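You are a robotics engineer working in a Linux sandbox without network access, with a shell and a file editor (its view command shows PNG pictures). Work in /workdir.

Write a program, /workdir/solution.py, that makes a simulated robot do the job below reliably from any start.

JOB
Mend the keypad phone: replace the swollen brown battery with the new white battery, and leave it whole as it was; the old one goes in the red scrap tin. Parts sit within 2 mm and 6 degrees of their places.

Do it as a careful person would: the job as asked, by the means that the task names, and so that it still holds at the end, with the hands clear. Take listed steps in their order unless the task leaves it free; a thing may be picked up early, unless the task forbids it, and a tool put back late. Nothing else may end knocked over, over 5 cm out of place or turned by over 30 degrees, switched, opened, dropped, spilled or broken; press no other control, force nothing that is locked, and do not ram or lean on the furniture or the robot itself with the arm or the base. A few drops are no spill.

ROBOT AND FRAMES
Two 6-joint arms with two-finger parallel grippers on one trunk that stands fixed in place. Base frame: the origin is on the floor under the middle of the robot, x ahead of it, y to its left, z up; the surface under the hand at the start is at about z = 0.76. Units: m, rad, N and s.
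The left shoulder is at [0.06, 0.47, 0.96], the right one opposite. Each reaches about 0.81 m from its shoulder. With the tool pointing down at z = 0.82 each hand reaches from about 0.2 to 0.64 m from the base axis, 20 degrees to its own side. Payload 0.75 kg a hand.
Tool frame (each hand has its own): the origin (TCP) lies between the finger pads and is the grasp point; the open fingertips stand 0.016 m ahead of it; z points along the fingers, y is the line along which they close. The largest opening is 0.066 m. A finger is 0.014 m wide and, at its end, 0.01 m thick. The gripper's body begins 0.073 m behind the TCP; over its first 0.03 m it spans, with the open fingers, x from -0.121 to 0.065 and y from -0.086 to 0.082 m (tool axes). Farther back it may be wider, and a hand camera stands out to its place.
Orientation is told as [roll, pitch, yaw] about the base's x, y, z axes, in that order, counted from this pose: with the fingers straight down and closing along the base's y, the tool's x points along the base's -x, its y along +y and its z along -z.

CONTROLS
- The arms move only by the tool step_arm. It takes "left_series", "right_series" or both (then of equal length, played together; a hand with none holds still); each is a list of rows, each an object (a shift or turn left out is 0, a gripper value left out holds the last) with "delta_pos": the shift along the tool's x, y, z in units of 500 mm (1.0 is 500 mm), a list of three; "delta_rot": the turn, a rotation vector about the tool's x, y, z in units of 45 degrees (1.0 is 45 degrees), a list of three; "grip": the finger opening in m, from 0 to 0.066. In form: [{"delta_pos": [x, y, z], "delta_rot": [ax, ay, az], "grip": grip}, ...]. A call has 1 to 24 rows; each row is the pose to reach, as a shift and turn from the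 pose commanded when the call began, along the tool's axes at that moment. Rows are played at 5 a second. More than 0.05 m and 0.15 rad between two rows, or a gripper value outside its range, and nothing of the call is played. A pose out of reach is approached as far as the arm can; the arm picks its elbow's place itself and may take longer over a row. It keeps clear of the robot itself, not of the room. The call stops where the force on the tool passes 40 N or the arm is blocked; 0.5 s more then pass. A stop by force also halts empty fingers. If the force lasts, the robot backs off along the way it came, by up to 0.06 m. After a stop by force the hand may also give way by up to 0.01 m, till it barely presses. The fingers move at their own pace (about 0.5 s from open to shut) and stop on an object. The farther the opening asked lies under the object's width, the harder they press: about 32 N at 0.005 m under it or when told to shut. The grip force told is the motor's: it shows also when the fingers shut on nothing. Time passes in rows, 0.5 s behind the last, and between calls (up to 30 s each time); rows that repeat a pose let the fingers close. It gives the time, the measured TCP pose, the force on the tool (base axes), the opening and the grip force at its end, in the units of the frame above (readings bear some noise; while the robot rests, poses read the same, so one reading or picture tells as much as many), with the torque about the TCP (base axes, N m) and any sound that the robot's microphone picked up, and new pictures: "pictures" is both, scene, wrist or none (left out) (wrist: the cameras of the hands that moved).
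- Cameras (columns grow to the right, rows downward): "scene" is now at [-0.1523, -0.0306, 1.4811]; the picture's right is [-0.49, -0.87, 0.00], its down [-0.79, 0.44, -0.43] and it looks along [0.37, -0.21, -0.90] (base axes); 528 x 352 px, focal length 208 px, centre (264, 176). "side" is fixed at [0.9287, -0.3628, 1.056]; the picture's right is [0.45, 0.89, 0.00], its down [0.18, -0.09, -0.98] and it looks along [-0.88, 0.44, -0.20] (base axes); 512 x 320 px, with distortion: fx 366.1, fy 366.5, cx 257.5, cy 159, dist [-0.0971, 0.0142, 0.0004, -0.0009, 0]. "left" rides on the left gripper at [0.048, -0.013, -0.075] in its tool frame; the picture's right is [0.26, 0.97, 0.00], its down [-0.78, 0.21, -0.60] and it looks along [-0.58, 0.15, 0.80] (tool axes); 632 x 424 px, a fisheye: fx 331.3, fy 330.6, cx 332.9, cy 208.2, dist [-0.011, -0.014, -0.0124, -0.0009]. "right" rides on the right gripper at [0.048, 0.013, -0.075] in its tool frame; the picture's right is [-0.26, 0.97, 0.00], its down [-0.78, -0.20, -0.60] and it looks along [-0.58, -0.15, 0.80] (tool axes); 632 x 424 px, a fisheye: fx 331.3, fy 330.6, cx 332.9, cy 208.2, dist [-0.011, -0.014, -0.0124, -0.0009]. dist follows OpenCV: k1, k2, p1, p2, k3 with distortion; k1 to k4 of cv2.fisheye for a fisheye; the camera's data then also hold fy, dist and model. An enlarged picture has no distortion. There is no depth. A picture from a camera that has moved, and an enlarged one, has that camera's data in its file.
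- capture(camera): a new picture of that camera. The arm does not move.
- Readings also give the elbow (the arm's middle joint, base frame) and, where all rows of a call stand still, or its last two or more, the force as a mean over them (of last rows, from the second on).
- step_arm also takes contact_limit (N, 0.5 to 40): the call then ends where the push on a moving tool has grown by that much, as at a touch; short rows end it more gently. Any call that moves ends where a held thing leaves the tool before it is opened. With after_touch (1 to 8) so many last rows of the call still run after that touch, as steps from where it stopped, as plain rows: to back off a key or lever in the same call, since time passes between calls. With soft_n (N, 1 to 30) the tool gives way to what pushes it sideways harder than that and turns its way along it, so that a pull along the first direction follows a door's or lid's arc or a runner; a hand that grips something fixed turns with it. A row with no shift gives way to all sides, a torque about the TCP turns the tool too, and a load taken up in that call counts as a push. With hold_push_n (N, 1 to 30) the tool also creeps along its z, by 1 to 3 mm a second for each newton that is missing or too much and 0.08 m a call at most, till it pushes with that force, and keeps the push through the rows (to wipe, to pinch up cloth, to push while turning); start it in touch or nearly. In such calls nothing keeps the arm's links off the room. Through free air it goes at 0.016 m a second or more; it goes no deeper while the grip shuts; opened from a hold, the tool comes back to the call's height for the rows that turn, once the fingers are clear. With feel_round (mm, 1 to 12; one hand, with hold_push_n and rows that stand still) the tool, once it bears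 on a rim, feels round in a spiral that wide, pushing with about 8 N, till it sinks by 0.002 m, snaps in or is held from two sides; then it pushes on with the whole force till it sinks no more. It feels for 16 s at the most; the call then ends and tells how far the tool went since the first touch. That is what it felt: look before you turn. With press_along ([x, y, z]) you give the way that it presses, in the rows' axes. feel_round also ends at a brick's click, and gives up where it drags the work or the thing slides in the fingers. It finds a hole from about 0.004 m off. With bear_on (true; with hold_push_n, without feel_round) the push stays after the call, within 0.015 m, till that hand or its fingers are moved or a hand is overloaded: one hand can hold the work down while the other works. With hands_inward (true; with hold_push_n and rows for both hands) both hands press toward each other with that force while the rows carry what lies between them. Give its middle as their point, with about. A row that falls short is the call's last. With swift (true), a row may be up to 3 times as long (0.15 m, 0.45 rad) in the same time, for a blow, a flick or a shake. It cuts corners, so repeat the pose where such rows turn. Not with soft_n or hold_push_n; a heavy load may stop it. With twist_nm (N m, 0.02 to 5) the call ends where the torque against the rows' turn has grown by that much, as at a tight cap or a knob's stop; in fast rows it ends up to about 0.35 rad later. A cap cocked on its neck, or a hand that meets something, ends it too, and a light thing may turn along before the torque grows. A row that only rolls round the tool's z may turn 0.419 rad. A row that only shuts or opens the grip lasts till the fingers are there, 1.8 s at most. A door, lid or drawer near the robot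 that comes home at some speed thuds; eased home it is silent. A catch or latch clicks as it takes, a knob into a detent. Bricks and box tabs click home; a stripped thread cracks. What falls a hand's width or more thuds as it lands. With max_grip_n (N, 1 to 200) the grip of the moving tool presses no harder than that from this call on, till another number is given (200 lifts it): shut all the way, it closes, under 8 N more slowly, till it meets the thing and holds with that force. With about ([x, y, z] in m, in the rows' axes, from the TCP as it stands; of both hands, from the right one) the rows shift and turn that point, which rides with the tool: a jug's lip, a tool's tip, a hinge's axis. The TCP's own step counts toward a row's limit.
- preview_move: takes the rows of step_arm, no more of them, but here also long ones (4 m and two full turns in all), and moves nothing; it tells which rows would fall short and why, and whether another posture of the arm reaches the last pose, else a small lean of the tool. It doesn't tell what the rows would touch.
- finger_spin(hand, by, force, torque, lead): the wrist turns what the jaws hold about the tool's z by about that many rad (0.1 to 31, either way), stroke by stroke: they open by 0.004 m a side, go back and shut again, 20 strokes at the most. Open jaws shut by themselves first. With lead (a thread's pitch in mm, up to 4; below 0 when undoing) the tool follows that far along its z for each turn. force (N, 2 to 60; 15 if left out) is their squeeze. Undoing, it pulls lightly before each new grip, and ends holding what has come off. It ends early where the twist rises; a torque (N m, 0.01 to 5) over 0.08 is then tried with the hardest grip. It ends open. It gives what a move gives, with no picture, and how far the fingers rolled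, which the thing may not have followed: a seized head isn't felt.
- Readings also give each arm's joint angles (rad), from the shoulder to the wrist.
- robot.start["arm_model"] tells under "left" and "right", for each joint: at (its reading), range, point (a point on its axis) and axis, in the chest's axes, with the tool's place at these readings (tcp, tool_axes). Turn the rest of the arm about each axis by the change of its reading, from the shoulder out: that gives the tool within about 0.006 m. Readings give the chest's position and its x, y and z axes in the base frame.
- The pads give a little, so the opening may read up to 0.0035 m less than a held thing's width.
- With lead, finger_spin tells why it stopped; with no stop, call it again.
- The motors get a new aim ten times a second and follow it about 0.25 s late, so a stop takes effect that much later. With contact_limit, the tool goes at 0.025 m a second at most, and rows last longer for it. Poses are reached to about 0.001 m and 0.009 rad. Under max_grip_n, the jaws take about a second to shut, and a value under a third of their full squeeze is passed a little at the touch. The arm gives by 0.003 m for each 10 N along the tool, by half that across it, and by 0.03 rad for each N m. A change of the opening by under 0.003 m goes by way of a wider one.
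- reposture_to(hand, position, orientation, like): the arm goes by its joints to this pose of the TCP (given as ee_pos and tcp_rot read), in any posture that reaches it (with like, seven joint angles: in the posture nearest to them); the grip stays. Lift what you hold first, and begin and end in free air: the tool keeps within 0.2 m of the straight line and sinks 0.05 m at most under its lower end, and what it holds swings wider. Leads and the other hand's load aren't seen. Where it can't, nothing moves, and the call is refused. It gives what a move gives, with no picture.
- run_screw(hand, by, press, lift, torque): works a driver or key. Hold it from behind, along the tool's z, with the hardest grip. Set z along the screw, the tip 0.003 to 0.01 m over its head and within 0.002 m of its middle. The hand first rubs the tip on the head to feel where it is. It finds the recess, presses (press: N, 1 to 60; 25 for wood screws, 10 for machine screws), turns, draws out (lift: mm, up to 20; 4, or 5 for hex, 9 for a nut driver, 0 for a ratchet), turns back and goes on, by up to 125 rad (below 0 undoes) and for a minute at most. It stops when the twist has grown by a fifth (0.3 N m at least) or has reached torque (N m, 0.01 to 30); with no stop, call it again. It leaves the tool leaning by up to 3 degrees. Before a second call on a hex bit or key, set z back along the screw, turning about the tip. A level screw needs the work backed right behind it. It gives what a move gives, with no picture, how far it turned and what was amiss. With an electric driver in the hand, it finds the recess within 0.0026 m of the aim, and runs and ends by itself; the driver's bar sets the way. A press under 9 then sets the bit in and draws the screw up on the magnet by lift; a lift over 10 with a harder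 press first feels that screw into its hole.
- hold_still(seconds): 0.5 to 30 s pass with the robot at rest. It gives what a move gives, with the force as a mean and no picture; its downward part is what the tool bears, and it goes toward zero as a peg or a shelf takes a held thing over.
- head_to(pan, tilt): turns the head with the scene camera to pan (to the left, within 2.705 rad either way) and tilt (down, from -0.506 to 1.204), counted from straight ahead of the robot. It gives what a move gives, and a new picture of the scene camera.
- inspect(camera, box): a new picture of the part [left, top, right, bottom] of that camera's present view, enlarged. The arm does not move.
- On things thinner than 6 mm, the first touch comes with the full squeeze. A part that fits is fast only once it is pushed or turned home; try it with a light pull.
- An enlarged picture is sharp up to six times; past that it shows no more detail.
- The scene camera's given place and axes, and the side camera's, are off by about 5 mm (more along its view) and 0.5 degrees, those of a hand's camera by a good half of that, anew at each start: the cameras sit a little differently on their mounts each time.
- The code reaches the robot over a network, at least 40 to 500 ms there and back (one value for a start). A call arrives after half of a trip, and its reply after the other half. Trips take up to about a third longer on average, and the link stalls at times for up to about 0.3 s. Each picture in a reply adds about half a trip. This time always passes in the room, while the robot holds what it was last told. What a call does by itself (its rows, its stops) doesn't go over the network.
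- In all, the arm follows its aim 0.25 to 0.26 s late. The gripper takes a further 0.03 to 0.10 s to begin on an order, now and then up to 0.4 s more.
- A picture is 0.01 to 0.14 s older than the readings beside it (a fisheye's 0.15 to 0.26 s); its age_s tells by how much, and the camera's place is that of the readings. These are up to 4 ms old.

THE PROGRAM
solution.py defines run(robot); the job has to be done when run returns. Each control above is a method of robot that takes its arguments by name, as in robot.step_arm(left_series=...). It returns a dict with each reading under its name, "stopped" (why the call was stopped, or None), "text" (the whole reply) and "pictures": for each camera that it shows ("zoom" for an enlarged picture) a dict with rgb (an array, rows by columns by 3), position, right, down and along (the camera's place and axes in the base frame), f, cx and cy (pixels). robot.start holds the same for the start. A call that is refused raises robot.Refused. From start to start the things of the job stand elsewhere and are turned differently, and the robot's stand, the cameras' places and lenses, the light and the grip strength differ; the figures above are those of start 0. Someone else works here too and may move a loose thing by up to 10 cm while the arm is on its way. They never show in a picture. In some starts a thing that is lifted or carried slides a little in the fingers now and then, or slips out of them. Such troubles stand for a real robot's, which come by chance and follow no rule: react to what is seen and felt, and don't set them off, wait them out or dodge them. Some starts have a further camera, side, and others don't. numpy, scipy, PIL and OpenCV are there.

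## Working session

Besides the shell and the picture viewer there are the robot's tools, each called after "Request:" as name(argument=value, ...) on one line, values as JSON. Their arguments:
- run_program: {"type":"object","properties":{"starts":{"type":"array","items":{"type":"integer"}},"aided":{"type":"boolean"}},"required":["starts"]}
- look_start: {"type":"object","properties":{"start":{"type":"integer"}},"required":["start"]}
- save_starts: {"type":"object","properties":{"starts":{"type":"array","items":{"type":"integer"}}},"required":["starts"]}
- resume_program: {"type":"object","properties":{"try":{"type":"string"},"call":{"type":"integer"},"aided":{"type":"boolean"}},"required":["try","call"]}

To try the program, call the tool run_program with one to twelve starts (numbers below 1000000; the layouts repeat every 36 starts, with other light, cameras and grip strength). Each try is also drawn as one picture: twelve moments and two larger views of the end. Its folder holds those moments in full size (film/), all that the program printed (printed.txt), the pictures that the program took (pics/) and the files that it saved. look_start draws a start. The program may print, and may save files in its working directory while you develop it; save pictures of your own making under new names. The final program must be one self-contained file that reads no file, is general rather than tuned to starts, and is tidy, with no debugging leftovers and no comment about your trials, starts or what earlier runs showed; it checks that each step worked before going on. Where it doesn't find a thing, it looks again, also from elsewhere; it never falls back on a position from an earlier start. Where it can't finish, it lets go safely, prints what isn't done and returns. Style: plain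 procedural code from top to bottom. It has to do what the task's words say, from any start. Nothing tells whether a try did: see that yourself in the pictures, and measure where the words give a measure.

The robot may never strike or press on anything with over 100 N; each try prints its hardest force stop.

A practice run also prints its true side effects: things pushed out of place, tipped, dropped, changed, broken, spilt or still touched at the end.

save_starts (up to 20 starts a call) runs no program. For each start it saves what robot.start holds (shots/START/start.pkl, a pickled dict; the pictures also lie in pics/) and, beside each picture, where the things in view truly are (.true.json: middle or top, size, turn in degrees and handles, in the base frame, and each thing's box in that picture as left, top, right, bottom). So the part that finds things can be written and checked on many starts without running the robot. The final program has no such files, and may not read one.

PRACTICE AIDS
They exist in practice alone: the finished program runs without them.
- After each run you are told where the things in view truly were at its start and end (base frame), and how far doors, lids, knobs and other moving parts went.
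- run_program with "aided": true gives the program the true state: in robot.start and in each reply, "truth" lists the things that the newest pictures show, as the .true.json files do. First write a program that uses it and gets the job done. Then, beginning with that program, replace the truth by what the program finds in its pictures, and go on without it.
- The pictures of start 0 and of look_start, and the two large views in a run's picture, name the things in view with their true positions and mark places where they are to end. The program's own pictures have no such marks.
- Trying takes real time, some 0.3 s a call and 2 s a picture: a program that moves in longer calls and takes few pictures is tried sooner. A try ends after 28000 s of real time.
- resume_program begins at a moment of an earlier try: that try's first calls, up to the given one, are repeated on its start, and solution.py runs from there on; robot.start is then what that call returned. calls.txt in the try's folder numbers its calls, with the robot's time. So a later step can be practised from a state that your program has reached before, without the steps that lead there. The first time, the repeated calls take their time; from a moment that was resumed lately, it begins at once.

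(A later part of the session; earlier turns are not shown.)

```bash
cd /workdir && cat a_arm.py a_things.py
```

```text
import numpy as np
import cv2

TABLE = 0.76
DOWN = np.diag([-1.0, 1.0, -1.0])
HANDS, PLACES, HEARD = {}, {}, []
HOVER, CLEAR, SLACK, UNFIT = 0.045, 0.0115, 0.01, 100

# The arm: its turning joints, the link behind each, and how soft and sticky they are.
TURNING = [0, 1, 3, 4, 5, 6]
LINKS = np.array([[0, 0, 0], [0.0596, 0, 0.3], [0, 0, 0.3], [0, 0, 0], [0, 0, 0], [0, 0, 0.1997]])
STIFFNESS = np.array([160.0, 200.0, 300.0, 100.0, 100.0, 16.0])
DEAD_BAND = np.array([0.003, 0.02, 0.0065, 0.0035, 0.0036, 0.004])
LEAST_TURN = np.array([0.0015, 0.002, 0.003, 0.004, 0.004, 0.006])
SAG = np.array([0, 0.047, 0, 0.06, 0.04, 0])
TIP, TIP_IN_VIEW = np.array([0, 0, 0.016]), np.array([0.0035, 0, 0.016])
WIDE = 0.066


class Setback(Exception):
    """An attempt went wrong, and its step has to begin anew."""


# ---------------------------------------------------------------- frames

def turn(v):
    return cv2.Rodrigues(np.asarray(v, float))[0]


def turn_of(R):
    v = np.array([R[2, 1] - R[1, 2], R[0, 2] - R[2, 0], R[1, 0] - R[0, 1]]) / 2
    s, c = np.linalg.norm(v), (np.trace(R) - 1) / 2
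    return v * np.arctan2(s, c) / s if s > 1e-7 else cv2.Rodrigues(R)[0].ravel()


def frame(p=(0, 0, 0), R=np.eye(3)):
    T = np.eye(4)
    T[:3, :3], T[:3, 3] = R, p
    return T


def level(p, yaw):
    """A level pose, or one for each of many yaws."""
    T, c, s = np.zeros(np.shape(yaw) + (4, 4)) + np.eye(4), np.cos(yaw), np.sin(yaw)
    T[..., 0, 0], T[..., 0, 1], T[..., 1, 0], T[..., 1, 1], T[..., :3, 3] = c, -s, s, c, p
    return T


def heading(T):
    return np.arctan2(T[..., 1, 0], T[..., 0, 0])


def swing(A, B):
    """The shortest turn about the upright from one pose to another."""
    return (heading(B) - heading(A) + np.pi) % (2 * np.pi) - np.pi


def raised(T, height):
    return frame([0, 0, height]) @ T


def inv(T):
    return frame(-T[:3, :3].T @ T[:3, 3], T[:3, :3].T)


def apply(T, P):
    return (T[..., :3, :3] @ np.swapaxes(P, -1, -2) + T[..., :3, 3:]).swapaxes(-1, -2)


def gap(A, B):
    return np.r_[B[:3, 3] - A[:3, 3], turn_of(B[:3, :3] @ A[:3, :3].T)]


def near(A, B, distance, angle):
    e = gap(A, B)
    return np.linalg.norm(e[:3]) < distance and np.linalg.norm(e[3:]) < angle


def between(A, B, u):
    e = gap(A, B) * u
    return frame(A[:3, 3] + e[:3], turn(e[3:]) @ A[:3, :3])


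def camera_pose(pic):
    u, _, v = np.linalg.svd(np.array([pic['right'], pic['down'], pic['along']]).T)
    return frame(pic['position'], u @ v)


# ---------------------------------------------------------------- the arms

def forward(hand, q):
    """The tool's pose at these joint angles, with each joint's axis and place."""
    R, p, axes, points = np.eye(3), hand['shoulder'], [], []
    for axis, angle, link in zip(hand['axes'], q, LINKS):
        axes.append(R @ axis)
        points.append(p)
        R = R @ turn(axis * angle)
        p = p + R @ link
    return frame(p, R), np.array(axes), np.array(points)


def joints_for(hand, T):
    """The joint angles for a pose, or for each of many."""
    upper, fore, kink = np.linalg.norm(LINKS[1]), LINKS[2, 2], np.arctan2(LINKS[1, 0], LINKS[1, 2])
    x, y, z = np.moveaxis(T[..., :3, 3] - T[..., :3, :3] @ LINKS[5] - hand['shoulder'], -1, 0)
    bend = np.arccos(np.clip((x * x + y * y + z * z - upper ** 2 - fore ** 2) / (2 * upper * fore), -1, 0.98))
    way = np.arctan2(y, x)
    dip = np.arctan2(np.hypot(x, y), z) - np.arctan2(fore * np.sin(bend), upper + fore * np.cos(bend))
    a, b, c, d = np.cos(way), np.sin(way), np.cos(dip + bend), np.sin(dip + bend)
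    M = np.moveaxis([[c * a, c * b, -d], [-b, a, 0 * a], [d * a, d * b, c]], (0, 1), (-2, -1)) @ T[..., :3, :3]
    s = hand['axes'][0, 2]
    return np.stack([s * way, dip - kink, bend + kink, s * np.arctan2(M[..., 1, 2], M[..., 0, 2]),
                     np.arccos(np.clip(M[..., 2, 2], -1, 1)), s * np.arctan2(M[..., 2, 1], -M[..., 2, 0])], -1)


def leeway(hand, q):
    """How far the joints are from their limits, and the elbow from being stretched."""
    return np.minimum(np.minimum(q - hand['limits'][:, 0], hand['limits'][:, 1] - q).min(-1), q[..., 2] - 0.42)


def aim_for(hand, q, ahead=0):
    """The pose to command so that the soft joints come to these angles under the arm's own weight."""
    T, axes, points = forward(hand, q)
    return forward(hand, q + hand['bias'] + SAG * np.cross(axes, T[:3, 3] - points)[:, 2] + ahead)[0]


def note(reply):
    for name, hand in HANDS.items():
        hand['q'] = np.array(reply[name + '_joint angles'])[TURNING]
        hand['pose'] = forward(hand, hand['q'])[0]
        hand['opening'] = reply[name + '_opening']
    HEARD.append(str(reply.get('heard') or ''))
    return reply


def set_up(robot):
    for name, side in (('left', 1), ('right', -1)):
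        HANDS[name] = dict(name=name, side=side, parked=False, sighted=0.5, bias=np.zeros(6), offset=np.eye(4),
                           load=None, hold=np.eye(4), held=np.eye(4), spot=None, failed=[],
                           limits=np.array(robot.start['arm_model'][name]['range'])[TURNING],
                           shoulder=np.array(robot.start['chest position']) + [0.06, 0.47 * side, 0],
                           axes=np.array([[0, 0, -side], [0, 1, 0], [0, 1, 0], [0, 0, -side], [0, 1, 0], [0, 0, -side]], float))
    note(robot.start)
    for name, hand in HANDS.items():
        hand['aim'] = hand['pose']
        hand['eye'] = inv(hand['pose']) @ camera_pose(robot.start['pictures'][name])


def play(robot, hand, aims, grip=None, **options):
    """Sends the poses as rows, with more between them where they lie far apart."""
    path, hand['parked'] = [hand['aim']], False
    for T in aims:
        start = path[-1]
        e = gap(start, T)
        n = int(max(np.linalg.norm(e[:3]) / 0.045, np.linalg.norm(e[3:]) / 0.14)) + 1
        path += [between(start, T, (k + 1) / n) for k in range(n)]
    for first in range(1, len(path), 24):
        rows = []
        for T in path[first:first + 24]:
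            d = inv(hand['aim']) @ T
            rows.append({'delta_pos': (d[:3, 3] / 0.5).tolist(), 'delta_rot': (turn_of(d[:3, :3]) / (np.pi / 4)).tolist()})
            if grip is not None:
                rows[-1]['grip'] = float(grip)
        reply = note(robot.step_arm(**{hand['name'] + '_series': rows}, **options))
        hand['aim'] = T
        if reply['stopped'] or 'as far as' in reply['text']:
            hand['aim'] = hand['pose']
            raise Setback(f"the {hand['name']} arm stopped short: {reply['stopped'] or 'out of reach'}")
    return reply


def move(robot, hand, goals, step=0.025, grip=None, learn=False):
    """Straight moves to a goal or through several. Each joint is aimed ahead by the lag of its friction, and eased at the end."""
    aims, start, q = [], hand['pose'], hand['q']
    for goal in np.reshape(goals, (-1, 4, 4)):
        first, last = q, joints_for(hand, goal)
        n = int(max(np.linalg.norm(gap(start, goal)[:3]) / step, np.abs(last - first).max() / min(0.12, step * 8))) + 1
        way = np.array([between(start, goal, u) for u in np.linspace(0, 1, n + 1)])
        if not hand['load'] or np.abs(np.diff(joints_for(hand, way), axis=0)).max() > 0.6:
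            way[:, :3, :3] = [forward(hand, angles)[0][:3, :3] for angles in np.linspace(first, last, n + 1)]
        for T in way[1:]:
            q, before = joints_for(hand, T), q
            aims.append(aim_for(hand, q, DEAD_BAND * np.clip((q - before) * n / LEAST_TURN, -1, 1)))
        aims.append(aims[-1])
        start = goal
    reply = play(robot, hand, aims + [aims[-1], aim_for(hand, q)], grip)
    MOVES.append((hand['name'], len(LOG) - 1, learn, first, q, hand['q'], hand['bias']))  #D
    if learn:
        hand['bias'] = hand['bias'] + 0.65 * (np.abs(q - first) > LEAST_TURN) * np.clip(q - hand['q'], -0.02, 0.02)
    return reply


def set_grip(robot, hand, opening, **options):
    return play(robot, hand, [hand['aim']] * 3, opening, **options)


def press(robot, hand, pose, force, rows=4):
    """Leans the aim so far beyond the pose that the fingertips press with this force."""
    q = joints_for(hand, pose)
    _, axes, points = forward(hand, q)
    give = np.cross(axes, apply(pose, TIP[None]) - points) @ force / STIFFNESS
    aim = aim_for(hand, q, give + np.clip(give, -DEAD_BAND, DEAD_BAND))
    return play(robot, hand, [between(hand['aim'], aim, (k + 1) / rows) for k in range(rows)])


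# ---------------------------------------------------------------- the things
# A thing's frame lies in the middle of its top, x along its length: the phone's at its cover, toward its head,
# a battery's toward its contacts. Drawings are in mm. Colours are brightness, green over red and green over blue.

BRIGHT, GREENER, GREYER = np.array([1.0, 0, 0]), np.array([0, 0.5, 0]), np.array([0, 1.5, -1.0])
TEAL, GREY, PALE, RED = (0.45, 0.57, -0.08), (-0.13, 0.09, -0.06), (0.05, 0.1, -0.08), (0.07, -0.42, 0)
WHITE, BEIGE, BLACK, GOLD = (0.9, 0.11, -0.07), (0.65, 0.08, 0.03), (-0.25, 0.1, -0.07), (0.6, 0, 0.12)
WOOD = (0, -0.11, 0.08)
DULL, REDDISH, TEALISH, BLUISH, GREENISH = range(5)


def lines(ends, kind, step=1.5):
    """Points along straight edges, each with its direction and the colour step from its right to its left."""
    rows = []
    for a, b in np.array(ends, float):
        length = np.linalg.norm(b - a)
        n = int(length / step) + 1
        rows += [[*(a + (b - a) * (k + 0.5) / n) / 1000, *(b - a) / length, *kind] for k in range(n)]
    return np.array(rows)


def oblong(x0, x1, y0, y1, z):
    c = [(x0, y0, z), (x1, y0, z), (x1, y1, z), (x0, y1, z)]
    return [(c[k], c[(k + 1) % 4]) for k in range(4)]


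def outline(x0, x1, width, radius, top, bottom, bevel, kind, eye):
    """The silhouette of a rounded slab as the eye sees it."""
    E = []
    for k, (a, b) in enumerate(oblong(x0 + radius, x1 - radius, radius - width / 2, width / 2 - radius, top)):
        angles = (k - 1 + np.linspace(0, 1, 5 if radius > 2 else 2)) * np.pi / 2
        arc = [np.add(b, radius * np.array([np.cos(t), np.sin(t), 0])) for t in angles]
        E += [lines([(arc[0] + np.subtract(a, b), arc[0])], kind, 2), lines(list(zip(arc, arc[1:])), kind, 3)]
    E = np.vstack(E)
    out = np.cross(E[:, 3:6], [0, 0, 1])
    sight = eye - E[:, :3]
    facing = (sight * out).sum(1)
    slope = np.arctan2(np.abs(facing), sight[:, 2])
    E[:, :3] -= out * (bevel / 1000 * (1 - np.cos(slope)))[:, None]
    inset = bevel * (1 - np.sin(slope))
    E[:, 2] = np.where(facing > 0, bottom + inset, top - inset) / 1000
    return E


def cover_edges(eye):
    return outline(-39.35, 39.35, 50, 5.8, 0, -8.8, 0.7, GREENER, eye)


def tin_edges(eye):
    return outline(-60, 60, 90, 8, 0, -28, 1, -GREENER, eye)


def battery_edges(eye):
    """A battery's rim, its black band and its contacts."""
    top = lines(oblong(-26.3, 26.3, -16.7, 16.7, -0.1), BRIGHT, 2)
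    sight = eye - top[:, :3]
    over_side = (np.cross(top[:, 3:6], [0, 0, 1]) * sight).sum(1) > 0.2 * sight[:, 2]
    rim = np.vstack([outline(-26.6, 26.6, 34, 0.8, 0, -5, 0.2, BRIGHT, eye), top[over_side]])
    E = [rim[(rim[:, 0] < 0.019) | (rim[:, 2] < -0.002)], lines([((18.8, -16, 0), (18.8, 16, 0))], BRIGHT)]
    for y in (-4, -8, -12):
        a, _, b, c = oblong(21.8, 25.6, y - 1.35, y + 1.35, 0)
        E.append(lines([a, b, c], BRIGHT, 1))
    return np.vstack(E)


def face_edges(eye):
    E = battery_edges(eye)
    return E[E[:, 2] > -0.002]


def head_edges(eye):
    """The rim of the phone's head, and its speaker's slots."""
    rim = outline(-39.3, 76.55, 50, 7.6, 0, -14.3, 2.1, GREYER, eye)
    slots = [lines(oblong(44.85, 51.9, y - 0.65, y + 0.65, 0), BRIGHT, 2.5) for y in range(-9, 10, 3)]
    return np.vstack([rim[rim[:, 0] > 0.046]] + slots)


def whole_edges(eye):
    cover = cover_edges(eye)
    return np.vstack([cover[cover[:, 0] < 0.035], lines([((39.1, -17, -0.3), (39.1, 17, -0.3))], GREENER, 2), head_edges(eye)])


def phone_edges(eye):
    """The open phone's head, body, contacts and the walls of its bay."""
    body = outline(-39.3, 76.55, 50, 7.6, -6.9, -14.3, 1.7, GREYER, eye)
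    contacts = [lines(oblong(26.5, 29.4, y - 1.15, y + 1.15, -4.15)[:3], BRIGHT) for y in (-4, -8, -12)]
    walls = [((-29.3, -17, -4.1), (-29.3, 17, -4.1)), ((26.4, 17, -4.1), (26.4, -1, -4.1))]
    for a, b in ((-27.5, -16.4), (12.5, 25)):
        walls += [((a, 18.35, -4.1), (b, 18.35, -4.1)), ((b, -18.35, -4.1), (a, -18.35, -4.1))]
    return np.vstack([head_edges(eye), body[body[:, 0] < 0.034], *contacts, lines(walls, BRIGHT)])


def empty_edges(eye):
    labels = oblong(-23.45, -3.4, -14, 14, -8) + oblong(4.45, 20.5, -13, 13, -8)
    return np.vstack([phone_edges(eye), lines(labels, BRIGHT, 2.3)])


def loaded_edges(eye):
    return np.vstack([phone_edges(eye), face_edges(eye - BAY[:3, 3]) + np.r_[BAY[:3, 3], [0] * 6]])


def battery_looks(colour, x=0, top=0, bottom=5):
    """Like all looks, patches in the order of painting: their bounds in x, y and depth, and their colour."""
    return [(x - 26.5, x + 26.5, -17, 17, top, bottom, colour), (x + 19, x + 26, -16.6, 16.6, top, top, BLACK),
            (x + 22, x + 26.5, -13, -3, top, top, GOLD), (x - 21, x - 14.4, -10.3, 10.3, top, top, (0.55, 0.1, -0.07))]


BODY = [(-39.3, 76.7, -25, 25, 7, 16, GREY), (-37, -29, -19, 19, 4, 4, PALE), (26, 35, -22, 22, 4, 4, PALE), (26, 29.4, -13, -3, 4, 4, GOLD)]
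TOP = [(39.3, 76.7, -25, 25, 0, 7, GREY), (44.4, 51.4, -9.6, 9.6, 0, 0, (0.25, 0.1, -0.07))]
LABELS = [(-23.5, -3.4, -14, 14, 8, 8, WHITE), (4.5, 20.5, -13, 13, 8, 8, (0.6, 0.08, -0.04))]

# A thing's box holds its least and most x, half its width and its height. It is gripped at one of its grips, the first
# by choice, so deep and so hard. Its mark is a place along it, a tint, and the least of that tint that shows there.
COVER = dict(name='cover', box=(-0.0393, 0.0393, 0.025, 0.0085), grips=[0], depth=0.0065, squeeze=20,
             edges=cover_edges, looks=[(-39.3, 39.3, -25, 25, 0, 8, TEAL)], hues=[TEALISH])
NEW = dict(name='new battery', box=(-0.0265, 0.0265, 0.017, 0.0053), grips=[0], depth=0.0043, squeeze=15,
           edges=battery_edges, looks=battery_looks(WHITE), hues=[DULL], mark=(0.002, [0, 0, -1], 0.008))
OLD = dict(NEW, name='old battery', looks=battery_looks(BEIGE), mark=(0.002, [0, 0, 1], -0.008))
TIN = dict(name='tin', box=(-0.06, 0.06, 0.045, 0.028), edges=tin_edges, looks=[(-60, 60, -45, 45, 0, 18, RED)], hues=[REDDISH])
EMPTY = dict(name='phone', box=(-0.0393, 0.0767, 0.025, 0.016), grips=[0.048, 0.015], depth=0.012, squeeze=30,
             edges=empty_edges, looks=BODY + LABELS + TOP, hues=[DULL], mark=(0.06, [0, 1, 0], 0.045), weight=1.06)
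WITH_OLD = dict(EMPTY, edges=loaded_edges, looks=BODY + battery_looks(BEIGE, -1.2, 3, 3) + TOP, weight=1)
WITH_NEW = dict(WITH_OLD, looks=BODY + battery_looks(WHITE, -1.2, 3, 3) + TOP)
WHOLE = dict(EMPTY, edges=whole_edges, looks=BODY + TOP + COVER['looks'], hues=[DULL, TEALISH], weight=0.78)
BAY = frame([-0.0012, 0, -0.0032])
BENCH = frame([0.42, 0, TABLE])
HEAD = np.array([0.055, 0, 0])


def corners(thing, margin=0):
    x0, x1, y, depth = thing['box']
    return np.array([[a, b, c] for a in (x0 - margin, x1 + margin) for b in (-y - margin, y + margin) for c in (0, -depth)])


def footprint(thing):
    x0, x1, y, _ = thing['box']
    return np.array([[a, b, 0] for a in np.linspace(x0, x1, 7) for b in np.linspace(-y, y, 4)])


def lies_on(phone, thing, T, margin=0):
    """Whether a thing at T reaches over a phone, or to within this margin of it."""
    x0, x1, y, _ = WHOLE['box']
    P = apply(inv(phone) @ T, footprint(thing))
    return np.any((P[:, 0] > x0 - margin) & (P[:, 0] < x1 + margin) & (np.abs(P[:, 1]) < y + margin))
```

```bash
cd /workdir && cat a_see.py
```

```text
# ---------------------------------------------------------------- pictures

def pixels(pic, P):
    x, y, z = P[..., 0], P[..., 1], P[..., 2]
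    if pic.get('model') == 'fisheye':
        r = np.hypot(x, y) + 1e-12
        t = np.arctan2(r, z)
        g = t * np.polyval([*pic['dist'][::-1], 1], t * t) / r
    else:
        g = 1 / np.maximum(z, 1e-4)
    return np.stack([pic['cx'] + pic['f'] * x * g, pic['cy'] + pic.get('fy', pic['f']) * y * g], -1)


def sample(img, uv):
    uv = uv.astype(np.float32)
    return cv2.remap(img, uv[..., 0], uv[..., 1], cv2.INTER_LINEAR, borderMode=cv2.BORDER_REPLICATE)


def zoom(robot, camera, lens, P):
    """An enlarged picture that holds the points P (in the camera's frame), with its colours."""
    uv = pixels(lens, P)
    size = lens['rgb'].shape[1::-1]
    lo = np.clip(uv.min(0), 0, np.subtract(size, 40))
    hi = np.clip(uv.max(0), lo + 40, size)
    return coloured(robot.inspect(camera=camera, box=[int(v) for v in (*lo, *hi)])['pictures']['zoom'])


def coloured(pic):
    r, g, b = cv2.split(cv2.GaussianBlur(pic['rgb'].astype(np.float32), (0, 0), 0.8) + 12)
    light = r + g + b
    return dict(pic, colours=np.dstack([light / np.median(light), (g - r) / (g + r), (g - b) / (g + b)]))


def hand_picture(robot, hand, P):
    """The hand camera's picture of the points P, with its place and a mask of what the fingers and their load leave free."""
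    place = hand['pose'] @ hand['eye']
    pic = zoom(robot, hand['name'], robot.start['pictures'][hand['name']], apply(inv(place), P))
    y = hand['opening'] / 2
    fingers = [TIP_IN_VIEW + [[a * x, s * (y + b * out + 0.001 * (2 * b - 1)), z] for a in (-1, 1) for b in (0, 1)
                      for x, out, z in ((0.0062, 0.002, 0.001), (0.02, 0.024, -0.045))] for s in (-1, 1)]
    return dict(pic, place=place, free=unhidden(pic, [apply(inv(hand['eye']), F) for F in fingers]))


def unhidden(pic, bodies):
    free = np.ones(pic['rgb'].shape[:2], np.float32)
    for P in bodies:
        cv2.fillConvexPoly(free, cv2.convexHull(np.clip(pixels(pic, P), -2e4, 2e4).astype(np.int32)), 0)
    free[:3], free[-3:], free[:, :3], free[:, -3:] = 0, 0, 0, 0
    return free


def without(pic, thing, T, margin):
    return dict(pic, free=pic['free'] * unhidden(pic, [apply(inv(pic['place']) @ T, corners(thing, margin))]))


def overhead(pic, plane, reach, cell):
    """The picture's colours on a square of the plane, less those of the bare table, and where the picture shows it."""
    s = np.arange(-round(reach / cell), round(reach / cell) + 1) * cell
    x, y = np.meshgrid(s, s)
    uv = pixels(pic, apply(inv(pic['place']) @ plane, np.dstack([x, y, 0 * x])))
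    blur = 0.4 * np.linalg.norm(np.diff(uv[len(s) // 2, len(s) // 2:][:2], axis=0))
    C, shown = sample(cv2.GaussianBlur(pic['colours'], (0, 0), np.clip(blur, 0.3, 8)), uv), sample(pic['free'], uv) > 0.99
    C[..., 0] = np.log(C[..., 0])
    brown = shown & (C[..., 1] < -0.045) & (C[..., 1] > -0.22)
    C -= np.median(C[brown], 0) if brown.sum() > 50 else np.float32(WOOD)
    return C * shown[..., None], shown


def hues(C):
    green = C[..., 1] > 0.2
    return np.select([C[..., 1] < -0.11, green & (C[..., 2] < -0.08 - 0.1 * C[..., 1]), green & (C[..., 2] > 0.07), green],
                     [REDDISH, BLUISH, GREENISH, TEALISH], DULL)


def evened(colours):
    """Scales colours so that faint differences count beside strong ones."""
    return (np.arcsinh(np.multiply(colours, [1, 20, 15])) * [3, 1, 1]).astype(np.float32)


def drawing(thing, slant, cell):
    """The thing on the bare table, with the sides that show at this slant, and the drawing's first corner."""
    P = corners(thing, 0.007)
    P = P[:, :2] - P[:, 2:] * slant
    x, y = np.meshgrid(*(np.arange(lo, hi, cell) for lo, hi in zip(P.min(0), P.max(0))))
    img = np.zeros(x.shape + (3,), np.float32)
    for x0, x1, y0, y1, top, bottom, colour in thing['looks']:
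        for d in np.linspace(bottom, top, (bottom - top + 7) // 4):
            u, v = x * 1000 - d * slant[0], y * 1000 - d * slant[1]
            part = np.prod(np.clip(np.array([np.minimum(u - x0, x1 - u), np.minimum(v - y0, y1 - v)]) / cell / 1000 + 0.5, 0, 1), 0)
            img += part[..., None] * (evened(np.subtract(colour, [0.45 * (d > top), 0, 0])) - img)
    return img - img.mean((0, 1)), P.min(0)


def search(pic, thing, guess, reach, yaws, cell):
    """The pose, near the guess and in its plane, at which the thing's drawing best matches what the picture shows, after its score."""
    C, shown = overhead(pic, guess, reach + np.linalg.norm(corners(thing, 0.015), axis=1).max(), cell)
    C = evened(C) * cv2.blur(np.isin(hues(C), thing['hues']).astype(np.float32), (3, 3))[..., None]
    layers = [C, (C * C).sum(2), shown.astype(np.float32)]
    n, best = len(C) // 2, (-1, guess)
    for yaw in yaws:
        plane = guess @ level([0, 0, 0], yaw)
        eye = (inv(plane) @ pic['place'])[:3, 3]
        D, corner = drawing(thing, np.clip(eye[:2] / eye[2], -1.5, 1.5), cell)
        img, squared, shown = (cv2.warpAffine(v, cv2.getRotationMatrix2D((n, n), np.degrees(yaw), 1), C.shape[:2]) for v in layers)
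        match = cv2.matchTemplate(img, D, cv2.TM_CCORR)
        sums, squares, area = (cv2.boxFilter(v, -1, D.shape[1::-1], anchor=(0, 0), normalize=False)[:match.shape[0], :match.shape[1]]
                               for v in (img, squared, shown + 1e-3))
        drawn = np.dstack([cv2.matchTemplate(shown, v, cv2.TM_CCORR) for v in (*cv2.split(D), (D * D).sum(2))])
        spread = squares + drawn[..., 3] - ((sums ** 2).sum(2) + (drawn[..., :3] ** 2).sum(2)) / area
        score = 2.1 * (match - (sums * drawn[..., :3]).sum(2) / area) / (spread + 0.1 * (D * D).sum())
        x, y = np.meshgrid(*((np.arange(m) - n) * cell - c for m, c in zip(score.shape[::-1], corner)))
        k = np.argmax(np.where(np.hypot(x, y) <= reach, score, -1))
        if score.flat[k] > best[0]:
            best = (score.flat[k], plane @ frame([x.flat[k], y.flat[k], 0]))
    return best


def across(pic, T, E):
    """The edge points in the picture, with the ways along and across their edges."""
    uv = pixels(pic, apply(T, E[:, :3]))
    t = pixels(pic, apply(T, E[:, :3] + 1e-4 * E[:, 3:6])) - uv
    t /= np.linalg.norm(t, axis=1, keepdims=True) + 1e-12
    return uv, t, t[:, ::-1] * [1, -1]


def edge_steps(pic, T, E, reach):
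    """For each edge point: the place of the best fitting colour step across it, the way across, and the step's strength."""
    uv, t, n = across(pic, T, E)
    s = np.arange(-reach - 1, reach + 1.01, 0.5)
    profile = sum(sample(pic['colours'], uv[:, None] + s[None, :, None] * n[:, None] + a * t[:, None]) for a in (-3, -1.5, 0, 1.5, 3)) / 5
    g = ((profile[:, 4:] - profile[:, :-4]) * E[:, None, 6:]).sum(2)
    s = s[2:-2]
    k = np.clip(np.argmax(g * np.exp(-0.5 * (s / reach) ** 2), 1), 1, len(s) - 2)
    a, b, c = (g[np.arange(len(k)), k + i] for i in (-1, 0, 1))
    d = s[k] + 0.5 * np.clip(0.5 * (a - c) / np.minimum(a - 2 * b + c, -1e-6), -1, 1)
    return uv + d[:, None] * n, n, b


def best_shifts(pic, edges, guess, reach, depth=0):
    """The three distinct shifts of the guess, in its own axes, that lay its edges best on the picture's."""
    T = inv(pic['place']) @ guess
    E = edges(inv(T)[:3, 3])
    steps = [np.arange(-round(r / 0.0006), round(r / 0.0006) + 1) * 0.0006 for r in (reach, reach, depth)]
    shifts = np.stack(np.meshgrid(*steps), -1).reshape(-1, 3)
    n = 3 * across(pic, T, E)[2]
    uv = pixels(pic, apply(T, E[None, :, :3] + shifts[:, None]))
    step = ((sample(pic['colours'], uv + n) - sample(pic['colours'], uv - n)) * E[:, 6:]).sum(2)
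    score, best = (np.clip(step, -0.25, 0.25) * sample(pic['free'], uv)).sum(1), []
    for _ in range(3):
        best.append(shifts[score.argmax()])
        score[np.linalg.norm(shifts - best[-1], axis=1) < 0.002] = -np.inf
    return best


def fit(pic, edges, guess, doubt, shift=(0, 0, 0), reaches=(10, 6, 4, 3, 2)):
    """Refines a pose by the thing's edges, held near the guess by the doubt (m, rad). Also gives the share of edges that agree."""
    start, sigma = inv(pic['place']) @ guess, np.repeat(doubt, 3)
    x = np.r_[shift, 0, 0, 0] / sigma

    def posed(x):
        return start @ frame(x[:3] * sigma[:3], turn(x[3:] * sigma[3:]))

    for reach in reaches:
        E = edges(inv(posed(x))[:3, 3])
        E = E[sample(pic['free'], pixels(pic, apply(posed(x), E[None, :, :3])))[0] > 0.99]
        if len(E) < 12:
            return guess, 0
        found, n, strength = edge_steps(pic, posed(x), E, reach)
        sure = np.clip(strength / 0.06, 0, 1)

        def misses(x):
            return ((pixels(pic, apply(posed(x), E[:, :3])) - found) * n).sum(1)

        for _ in range(4):
            r = misses(x)
            J = np.stack([(misses(x + 1e-3 * e) - r) / 1e-3 for e in np.eye(6)], 1)
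            w = sure ** 2 / ((reach / 4) ** 2 + r ** 2) / 4
            x = x - np.linalg.solve(J.T @ (J * w[:, None]) + np.eye(6), J.T @ (w * r) + x)
    agrees, lengthwise = (np.abs(misses(x)) < 1) & (sure > 0.4), np.abs(E[:, 3]) > 0.7
    return pic['place'] @ posed(x), min([agrees.sum() / max(len(E), 60)] + [agrees[k].mean() + 0.2 for k in (lengthwise, ~lengthwise) if k.sum() > 7])


def find_camera(robot, hand):
    """Finds where the hand's camera really sits, from its view of the open fingertips, unless it has had a clear one."""
    if hand['sighted'] > 0.9:
        return
    ends = []
    for s in (-1, 1):
        a, b = (TIP_IN_VIEW * 1000 + [x, s * (hand['opening'] * 500 - 0.1), 0] for x in (5, -5))
        c = a + [0, s * 1.7, 0]
        ends += [pair[::s] for pair in ((c + [2.4, s * 5.1, -12], c), (a, b), (b, b + [-5.4, s * 1.45, -15]))]
    E = lines(ends, GREYER - BRIGHT, 1.0)
    pic = hand_picture(robot, hand, apply(hand['pose'], E[:, :3] * [2, 1.25, 1]))
    pic['free'] = unhidden(pic, [])
    tool, share = fit(pic, lambda eye: E, hand['pose'], (0.003, 0.002), best_shifts(pic, lambda eye: E, hand['pose'], 0.007, 0.007)[0])
    log('eye', hand['name'], mm(inv(hand['pose']) @ tool), share)  #D
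    if share > hand['sighted']:
        hand['eye'], hand['sighted'] = inv(tool) @ pic['place'], share
```

```bash
cd /workdir && cat a_find.py a_plan.py
```

```text
# ---------------------------------------------------------------- finding things

def track(pic, thing, guess, doubt):
    """The pose of a thing that is known to within some mm, and the share of its edges that agree."""
    best = (guess, 0)
    for shift in best_shifts(pic, thing['edges'], guess, 0.0045):
        if best[1] < 0.93:
            found = fit(pic, thing['edges'], guess, doubt, shift)
            best = found if found[1] > best[1] + 0.03 else best
    seen(pic, thing, guess, *best)  #D
    return best


def identify(pic, thing, guess, reach, halves=(0,)):
    """Likewise for a thing that is only roughly known and may lie aslant."""
    best, rng = (guess, 0), np.random.default_rng(0)
    matches = [search(pic, thing, guess, reach, half + np.radians(np.arange(-15, 16, 3)), 0.001) for half in halves]
    starts = [T for score, T in sorted(matches, key=lambda match: -match[0]) if score > 0.25]
    for k in range(16 * len(starts)):
        if best[1] < 0.93:
            start = best[0] if k % 4 == 3 else starts[k % 4 % len(starts)]
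            start = start @ frame(rng.normal(0, 0.002 * (k > 1), 3), turn(rng.normal(0, 0.12 * (k > 1), 3) * [1, 1, 0.1]))
            found = fit(pic, thing['edges'], start, (0.01, 0.1), reaches=(30, 20, 12, 8, 5, 3, 2)[k // 4 % 3:])
            best = found if found[1] > best[1] + 0.03 else best
    seen(pic, thing, guess, *best)  #D
    return best


def follow(pic, thing, guess, doubt, reach):
    """Tracks a thing, and seeks it farther off where that fits badly."""
    best = track(pic, thing, guess, doubt)
    found = identify(pic, thing, guess, reach) if best[1] < 0.82 else best
    return found if 1 - found[1] < 0.45 * (1 - best[1]) else best


def peer(robot, hand, P=np.zeros((0, 3))):
    """The hand's picture of the points P. It also tells how the load sits in the fingers, and leaves the load out."""
    if not hand['load']:
        return hand_picture(robot, hand, P)
    thing, T = hand['load'], hand['pose'] @ hand['held']
    pic = hand_picture(robot, hand, np.vstack([P, apply(T, corners(thing, 0.006))]))
    found, share = follow(pic, thing, T, (0.003, 0.03), 0.012)
    if share < 0.45 or not has_hold(hand, thing):
        raise Setback(f"the {thing['name']} does not sit in the fingers as it should")
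    hand['held'] = inv(hand['pose']) @ found
    return without(pic, thing, found, 0.0006)


def has_mark(pic, thing, T):
    """Whether the thing's telltale tint shows at T. It tells the batteries apart, and the phone from its loose parts."""
    x, tint, least = thing.get('mark', (0, [0, 0, 0], -1))
    return np.median(overhead(pic, T @ frame([x, 0, 0]), 0.1, 0.002)[0][45:56, 45:56] @ tint) > least


def spy(pic, thing, guess, reach):
    """The score and pose of the thing's best match near the guess, turned any way. It passes over a like thing."""
    for _ in range(2):
        T = search(pic, thing, guess, reach, np.radians(np.arange(0, 360, 15)), 0.003)[1]
        halves = [search(pic, thing, T, 0.008, half + np.radians(np.arange(-9, 10, 3)), 0.001) for half in (0, np.pi)]
        for score, found in sorted(halves, key=lambda match: -match[0]):
            if has_mark(pic, thing, found):
                log('   spy', model_name(thing), reach, float(score), mm(found)[[0, 1, 5]])  #D
                return score * thing.get('weight', 1), found
        log('   spy', model_name(thing), reach, 'passes over', float(score), mm(found)[[0, 1, 5]])  #D
        pic = without(pic, thing, T, 0.004)
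    return 0, guess


def look(robot, hand, thing, guess, rough=False):
    """The thing's pose as the hand's camera sees it."""
    pic = peer(robot, hand, apply(guess, corners(thing, 0.03 if rough else 0.008)))
    if not rough:
        T, share = follow(pic, thing, guess, (0.0015, 0.008), 0.025)
    elif thing['edges'] is battery_edges:
        T, share = identify(pic, thing, spy(pic, thing, guess, 0.035)[1], 0.012, (0, np.pi))
        share *= has_mark(pic, thing, T)
    else:
        T, share = identify(pic, thing, guess, 0.035)
    if share < (0.62 if rough else 0.5):
        raise Setback(f"the {thing['name']} is not where it was")
    PLACES[thing['name']] = T
    return T


def sits(robot, hand, T, body, part, place, slack):
    """Whether a part has its place on the phone at T, each told by its edges. The hand goes where its camera has the head in view."""
    hold = hand['hold']
    move(robot, hand, T @ frame([0.03 * (hold[0, 0] > 0), 0, HOVER]) @ hold, 0.012, WIDE)
    pic = peer(robot, hand, apply(T, corners(WHOLE, 0.008)))
    T, share = track(pic, dict(edges=body), T, (0.0015, 0.008))
    found, part_share = track(pic, dict(edges=part), T @ place, (0.0015, 0.03))
    log('   sits', mm(inv(T @ place) @ found), share, part_share)  #D
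    return share > 0.55 and part_share > 0.7 and near(found, T @ place, slack, 30 * slack)


def park(robot, hand):
    """Draws the hand back and takes it out of the scene camera's view."""
    home = frame([0.30, 0.36 * hand['side'], 0.98], DOWN)
    if not hand['parked']:
        back = (TABLE + 0.08 - hand['pose'][2, 3]) / -hand['pose'][2, 2]
        if back > 0.005:
            move(robot, hand, hand['pose'] @ frame([0, 0, -back]), 0.015)
        move(robot, hand, home, 0.04, WIDE)
        note(robot.reposture_to(hand=hand['name'], position=home[:3, 3].tolist(), orientation=[0, 0, 0],
                                like=np.insert(joints_for(hand, home), 2, 0).tolist()))
        hand.update(aim=between(home, hand['pose'], 0.5), parked=True)
        find_camera(robot, hand)


def scene_picture(robot, T, length, width):
    """The scene camera's picture of a part of the table."""
    lens = robot.head_to(pan=0, tilt=0.95)['pictures']['scene']
    part = np.array([[T[0, 3] + x * length, T[1, 3] + y * width, TABLE] for x in (-0.5, 0.5) for y in (-0.5, 0.5)])
    pic = zoom(robot, 'scene', lens, apply(inv(camera_pose(lens)), part))
    return dict(pic, place=camera_pose(pic), free=unhidden(pic, []))


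def survey(robot):
    """The view of the whole bench. It also finds the tin."""
    view = scene_picture(robot, BENCH, 0.46, 0.64)
    VIEWS.append((len(LOG) - 1, dict(PLACES)))  #D
    find(robot, view, [TIN], 0.4)
    return view


def pictures(robot, view, T):
    """The view of the bench and, as more are asked for, a closer one around T and each hand's of its half."""
    yield view
    yield scene_picture(robot, T, 0.34, 0.4)
    for hand in HANDS.values():
        move(robot, hand, frame([0.27, 0.1 * hand['side'], 1.03], DOWN), 0.04)
        pic = hand_picture(robot, hand, apply(BENCH, np.array([[x, y * hand['side'], 0] for x in (-0.2, 0.2) for y in (-0.08, 0.3)])))
        park(robot, hand)
        yield pic


def find(robot, view, forms, sure):
    """Which of its forms a thing has, and its pose on the table. While in doubt it looks again, also from elsewhere."""
    name, matches = forms[0]['name'], []
    last = PLACES.get(name, BENCH)
    for k, pic in enumerate(pictures(robot, view, last)):
        for T, reach in ((last, 0.13 if k else 0.02), (BENCH, 0.28)):
            matches += [(*spy(pic, form, level([*T[:2, 3], TABLE + form['box'][3]], heading(T)), reach), form) for form in forms]
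        score, T, form = max(matches, key=lambda match: match[0])
        if score > sure:
            break
    if score < 0.75 * sure:
        raise Setback(f'the {name} is not to be seen')
    PLACES[name] = T
    return form, T


def find_part(robot, view, thing):
    """The pose of the cover or of a battery, with the way round and the slant at which a hand saw it last."""
    last = PLACES.get(thing['name'])
    T = find(robot, view, [thing], 0.7)[1]
    if last is not None:
        T = T @ level([0, 0, 0], np.pi * (abs(swing(last, T)) > np.pi / 2))
        if near(T, last, 0.03, 0.6):
            T = level(T[:3, 3], swing(last, T)) @ frame(R=last[:3, :3])
    PLACES[thing['name']] = T
    return T


def find_in_bay(thing, phone):
    """The pose of a battery that the scene shows in the phone's bay, turned as a hand saw it there last."""
    T = phone @ BAY
    last = PLACES.get(thing['name'], T)
    return frame(T[:3, 3], last[:3, :3]) if near(T, last, 0.045, 4) else T


# ---------------------------------------------------------------- room and reach

def hand_balls(T, opening):
    """The hand at a pose, or at each of many, as balls (x, y, z, radius), the fingers' fourteen first."""
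    y = opening / 2
    finger = [(0, y + 0.003, 0.009, 0.007), (0.003, y + 0.006, 0, 0.009), (0.002, y + 0.011, -0.014, 0.015)]
    finger += [(x, y + 0.016, z, 0.016) for x in (-0.014, 0.015) for z in (-0.034, -0.052)]
    body = [(0, y, -0.085, 0.023) for y in np.linspace(-0.064, 0.064, 7)] + [(-0.028, 0, -0.092, 0.02), (0.025, 0, -0.092, 0.02)]
    body += [(x, y, z, r) for y in (-0.013, 0.013)
             for x, z, r in ((0.048, -0.082, 0.015), (-0.103, -0.111, 0.021), (-0.08, -0.121, 0.021), (-0.055, -0.122, 0.021))]
    wrist = [(-0.008, 0, -0.115, 0.04), (-0.008, 0, -0.15, 0.04), (0, 0, -0.195, 0.038)]
    B = np.vstack([finger, np.multiply(finger, [1, -1, 1, 1]), body, wrist])
    return np.insert(apply(T, B[:, :3]), 3, B[:, 3], axis=-1)


def arm_balls(hand, T, opening):
    elbow, wrist = forward(hand, joints_for(hand, T))[2][2:4]
    return np.vstack([hand_balls(T, opening), np.linspace([*elbow, 0.036], [*wrist, 0.036], 7)])


def clearance(A, B):
    return (np.linalg.norm(A[:, None, :3] - B[:, :3], axis=2) - A[:, None, 3] - B[:, 3]).min()


def lack(value, ample, least):
    """Zero for an ample value, rising to one at the least that will do, and far more below that."""
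    short = np.maximum(0, (ample - value) / (ample - least))
    return short ** 2 + UNFIT * (short > 1)


def strain(hand, T, opening):
    """How ill a pose, or each of many, suits the arm: by stretch, joint limits and room over the table, the tin and the trunk."""
    q, B = joints_for(hand, T), hand_balls(T, opening)
    P, radius = B[..., :3], B[..., 3]
    in_tin = apply(inv(PLACES['tin']), P)
    outside = np.abs(in_tin[..., :2]) - TIN['box'][1:3] + 0.0015
    to_wall = np.linalg.norm(np.maximum(outside, 0), axis=-1) + np.minimum(outside.max(-1), 0)
    to_trunk = np.linalg.norm(np.maximum(P[..., ::2] - [0.17, 0.83], 0), axis=-1)
    return (lack(q[..., 2], 1.2, 0.55) + lack(q[..., 4], 0.6, 0.3) + lack(leeway(hand, q), 0.3, 0.1)
            + lack((P[..., 2] - radius)[..., 14:].min(-1) - TABLE, 0.055, 0.035)
            + lack((np.hypot(to_wall, np.maximum(in_tin[..., 2], 0)) - radius).min(-1), 0.012, -0.012)
            + lack((to_trunk - radius).min(-1), 0.04, 0.005))


def tips_at(p, R):
    """The tool's pose with the fingertips at p, turned by R from straight down."""
    return frame(p, R @ DOWN) @ frame(-TIP)


def touching(p, R):
    """Likewise, with the lowest corner of the shut fingertips at p."""
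    return tips_at(p, R) @ frame(np.tanh(10 * (R @ DOWN)[2]) * [0.007, 0.005, 0])


def holds(thing):
    """The ways to hold a thing by its sides, as the tool's poses in its frame, each after its cost.
    The camera has to see the phone's head past the cover."""
    return [(2 * k + pitch ** 2 + (0.15 if flip else lack(pitch, 0.1, -0.2) * (thing is COVER)),
             tips_at([x, 0, 0.007 * abs(np.sin(pitch)) - thing['depth']], turn([0, 0, flip]) @ turn([0, pitch, 0])))
            for k, x in enumerate(thing['grips']) for flip in (0, np.pi) for pitch in (-0.6, -0.45, -0.3, -0.15, 0, 0.15, 0.3, 0.45)]


def span(thing, hold):
    """The width of a thing between the fingers."""
    return 2 * thing['box'][1 if abs(hold[0, 1]) > 0.7 else 2]


def failures(hand, hold):
    """The cost of trying once more what has gone wrong."""
    return 0.05 * len(hand['failed']) + 0.12 * sum(near(hold, other, 0.012, 0.2) for other in hand['failed']) ** 2


def hold_strain(hand, thing, T, hold):
    opening = span(thing, hold) + SLACK
    return np.maximum(strain(hand, T @ hold, opening), strain(hand, raised(T @ hold, HOVER), opening))


def carry_strain(hand, thing, T, goals, hold):
    """The strain at each of these goals and on the level way there from T, on which no joint may have to go the long way round."""
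    way = np.array([level(T[:3, 3] + u * (goals[..., :3, 3] - T[:3, 3]), heading(T) + u * swing(T, goals)) for u in np.linspace(0, 1, 4)])
    way = raised(way, 0.04) @ hold
    stride = np.abs(np.diff(joints_for(hand, way), axis=0)).max((0, -1))
    return np.maximum(hold_strain(hand, thing, goals, hold), strain(hand, way[1:3], span(thing, hold)).max(0)) + lack(-stride, -0.5, -2)


def ways_to_hold(thing, poses):
    """The hands and holds that suit a thing at one of these poses, the best first, each after its cost."""
    ways = [(cost + failures(hand, hold) + hold_strain(hand, thing, poses, hold).min(), hand, hold)
            for hand in HANDS.values() for cost, hold in holds(thing)]
    return sorted((way for way in ways if way[0] < UNFIT), key=lambda way: way[0])


def bare(C):
    return (np.abs(C[..., 1]) < 0.045) & (np.abs(C[..., 2]) < 0.06)


def cells(P):
    """Where points lie in the bench's overhead picture."""
    return np.clip(np.round((P[..., :2] - BENCH[:2, 3] + 0.3) / 0.003), 0, 200).astype(np.int32)


def ways_to_take(view, thing, T, anywhere):
    """Likewise for a thing at T, by the room that the fingers find: beside its middle or, if anywhere will do, toward or at its ends."""
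    C = overhead(view, raised(BENCH, T[2, 3] - TABLE), 0.3, 0.003)[0]
    taken = ~bare(C) & (cv2.blur((hues(C) == BLUISH) * 1.0, (3, 3)) < 0.1)
    length = thing['box'][1] - thing['box'][0]
    sites = [frame([u * length, 0, 0]) for u in (0, -0.3, 0.3)] + [level([0, 0, 0], np.pi / 2)] * (length + SLACK < WIDE)
    ways = []
    for k, site in enumerate(sites if anywhere else sites[:1]):
        fingers = [[[thing['grips'][0] + x, side * (span(thing, site) / 2 + y), 0] for x in (-0.006, 0, 0.006) for y in (0.008, 0.012, 0.016)]
                   for side in (-1, 1)]
        at = cells(apply(T @ site, np.array(fingers)))
        extra = 0.6 * (k > 0) + 2.5 * taken[at[..., 1], at[..., 0]].mean(1).max()
        ways += [(cost + extra + (k > 0) * (failures(hand, site @ hold) - failures(hand, hold)), hand, site @ hold)
                 for cost, hand, hold in ways_to_hold(thing, T @ site)]
    return sorted(ways, key=lambda way: way[0])


def plan_opening(phones, costs):
    """The best of these poses of the phone, the hand and hold for its cover, and the hand and pose for its head, after their cost."""
    leans = np.array([touching(HEAD, turn(lean * np.array([-np.sin(way), np.cos(way), 0])) @ turn([0, 0, way + yaw]))
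                      for way in np.radians(np.arange(-90, 91, 15)) for lean in np.radians([12, 24, 36]) for yaw in np.radians([-45, 0, 45])])
    pinning = {name: np.array([0.5 * strain(hand, phones @ lean, 0) + failures(hand, lean) for lean in leans]) for name, hand in HANDS.items()}
    plans = [(UNFIT,)]
    for cost, hold in holds(COVER):
        swept = np.vstack([hand_balls(raised(hold, height), span(COVER, hold) + SLACK) for height in (0, HOVER / 2, HOVER)])
        crowding = lack(np.array([clearance(swept, hand_balls(lean, 0)) for lean in leans]), 0.035, 0.015)
        for worker, holder in (list(HANDS.values()), list(HANDS.values())[::-1]):
            total = costs + cost + failures(worker, hold) + hold_strain(worker, COVER, phones, hold) + pinning[holder['name']] + crowding[:, None]
            lean, k = np.unravel_index(total.argmin(), total.shape)
            if clearance(arm_balls(worker, raised(phones[k] @ hold, 0.02), WIDE), arm_balls(holder, phones[k] @ leans[lean], 0)) > 0.012:
                plans.append((total.min(), phones[k], worker, hold, holder, leans[lean]))
    return min(plans, key=lambda plan: plan[0])


def free_spots(view, thing, T):
    """Poses for a thing that now lies at T, on bare table with room for the fingers, and the cost of each."""
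    C, shown = overhead(view, BENCH, 0.3, 0.003)
    free = (shown & bare(C)).astype(np.uint8)
    if thing['name'] == 'phone':
        cv2.fillConvexPoly(free, cv2.convexHull(cells(apply(T, corners(thing, 0.012)))), 1)
    elif 'home' in PLACES:
        cv2.fillConvexPoly(free, cv2.convexHull(cells(apply(PLACES['home'], corners(WHOLE, 0.008)))), 0)
    room = cv2.distanceTransform(free, cv2.DIST_L2, 3) * 0.003
    x, y, yaw = (v.ravel() for v in np.meshgrid(np.arange(0.275, 0.56, 0.015), np.arange(-0.21, 0.22, 0.015), np.arange(16) * np.pi / 8))
    spots = level(np.c_[x, y, 0 * x + TABLE + thing['box'][3]], heading(T) + yaw)
    fingers = [[thing['grips'][0], side * (thing['box'][2] + 0.012), 0] for side in (-1, 1)]
    at = cells(apply(spots, np.vstack([footprint(thing), fingers])))
    cost = lack(room[at[..., 1], at[..., 0]].min(1), 0.03, 0.008) + 2 * np.hypot(x - T[0, 3], y - T[1, 3]) + 0.1 * (1 - np.cos(yaw))
    best = np.argsort(cost)[:4000]
    return spots[best], cost[best]


def plan_stop(view, thing, T, ways, goals):
    """A hand, hold and free spot to lay a thing down, so that it can be taken from there to a goal, after their cost."""
    spots, costs = free_spots(view, thing, T)
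    onward = np.full(len(spots), 5.0)
    for cost, hand, hold in ways_to_hold(thing, goals)[:4]:
        goal = goals[hold_strain(hand, thing, goals, hold).argmin()]
        onward = np.minimum(onward, cost + carry_strain(hand, thing, goal, spots, hold))
    plans = [(UNFIT / 2, None, None, None)]
    for cost, hand, hold in ways[:6]:
        total = cost + costs + onward + 0.5 * carry_strain(hand, thing, T, spots, hold)
        plans.append((total.min(), hand, hold, spots[total.argmin()]))
    return min(plans, key=lambda plan: plan[0])


def plan_carry(view, thing, T, goals, anywhere=True, direct=True):
    """The hand and hold to take a thing, a spot to lay it down, and its goal; None for that where it must go by way of the spot."""
    by_spot, *stop = plan_stop(view, thing, T, ways_to_take(view, thing, T, anywhere), goals)
    ways = ways_to_take(view, thing, T, False) * direct
    costs = np.array([cost + carry_strain(hand, thing, T, goals, hold) for cost, hand, hold in ways] or [UNFIT])
    log('   plan', thing['name'], 'stop', by_spot, *[stop[0]['name'], hd(stop[1]), mm(stop[2])[[0, 1, 5]]] if stop[0] else [], *[f"direct {costs.min():.2f} {w[1]['name']} {hd(w[2])}" for w in ways[costs.min(1).argmin():][:1]] if ways else [])  #D
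    if costs.min() < by_spot + 0.4:
        way, goal = np.unravel_index(costs.argmin(), costs.shape)
        spot = plan_stop(view, thing, goals[goal], [ways[way]], goals)[3]
        return *ways[way][1:], T if spot is None else spot, goals[goal]
    if not stop[0]:
        raise Setback(f"the {thing['name']} is out of reach")
    return *stop, None


def plan_shift(view, phone):
    """A hand, hold and spot to move the phone to where both hands can work on it, after their cost."""
    spots, costs = free_spots(view, WHOLE, phone)
    plans = [(UNFIT,)]
    for cost, hand, hold in ways_to_hold(WHOLE, phone)[:3]:
        moving = costs + 0.5 * (cost + carry_strain(hand, WHOLE, phone, spots, hold))
        easy = np.argsort(moving + 4 * np.abs(spots[:, 1, 3]))[:400]
        total, *plan = plan_opening(spots[easy], moving[easy])
        plans += [(total, hand, hold, spot) for spot in plan[:1]]
    return min(plans, key=lambda plan: plan[0])
```

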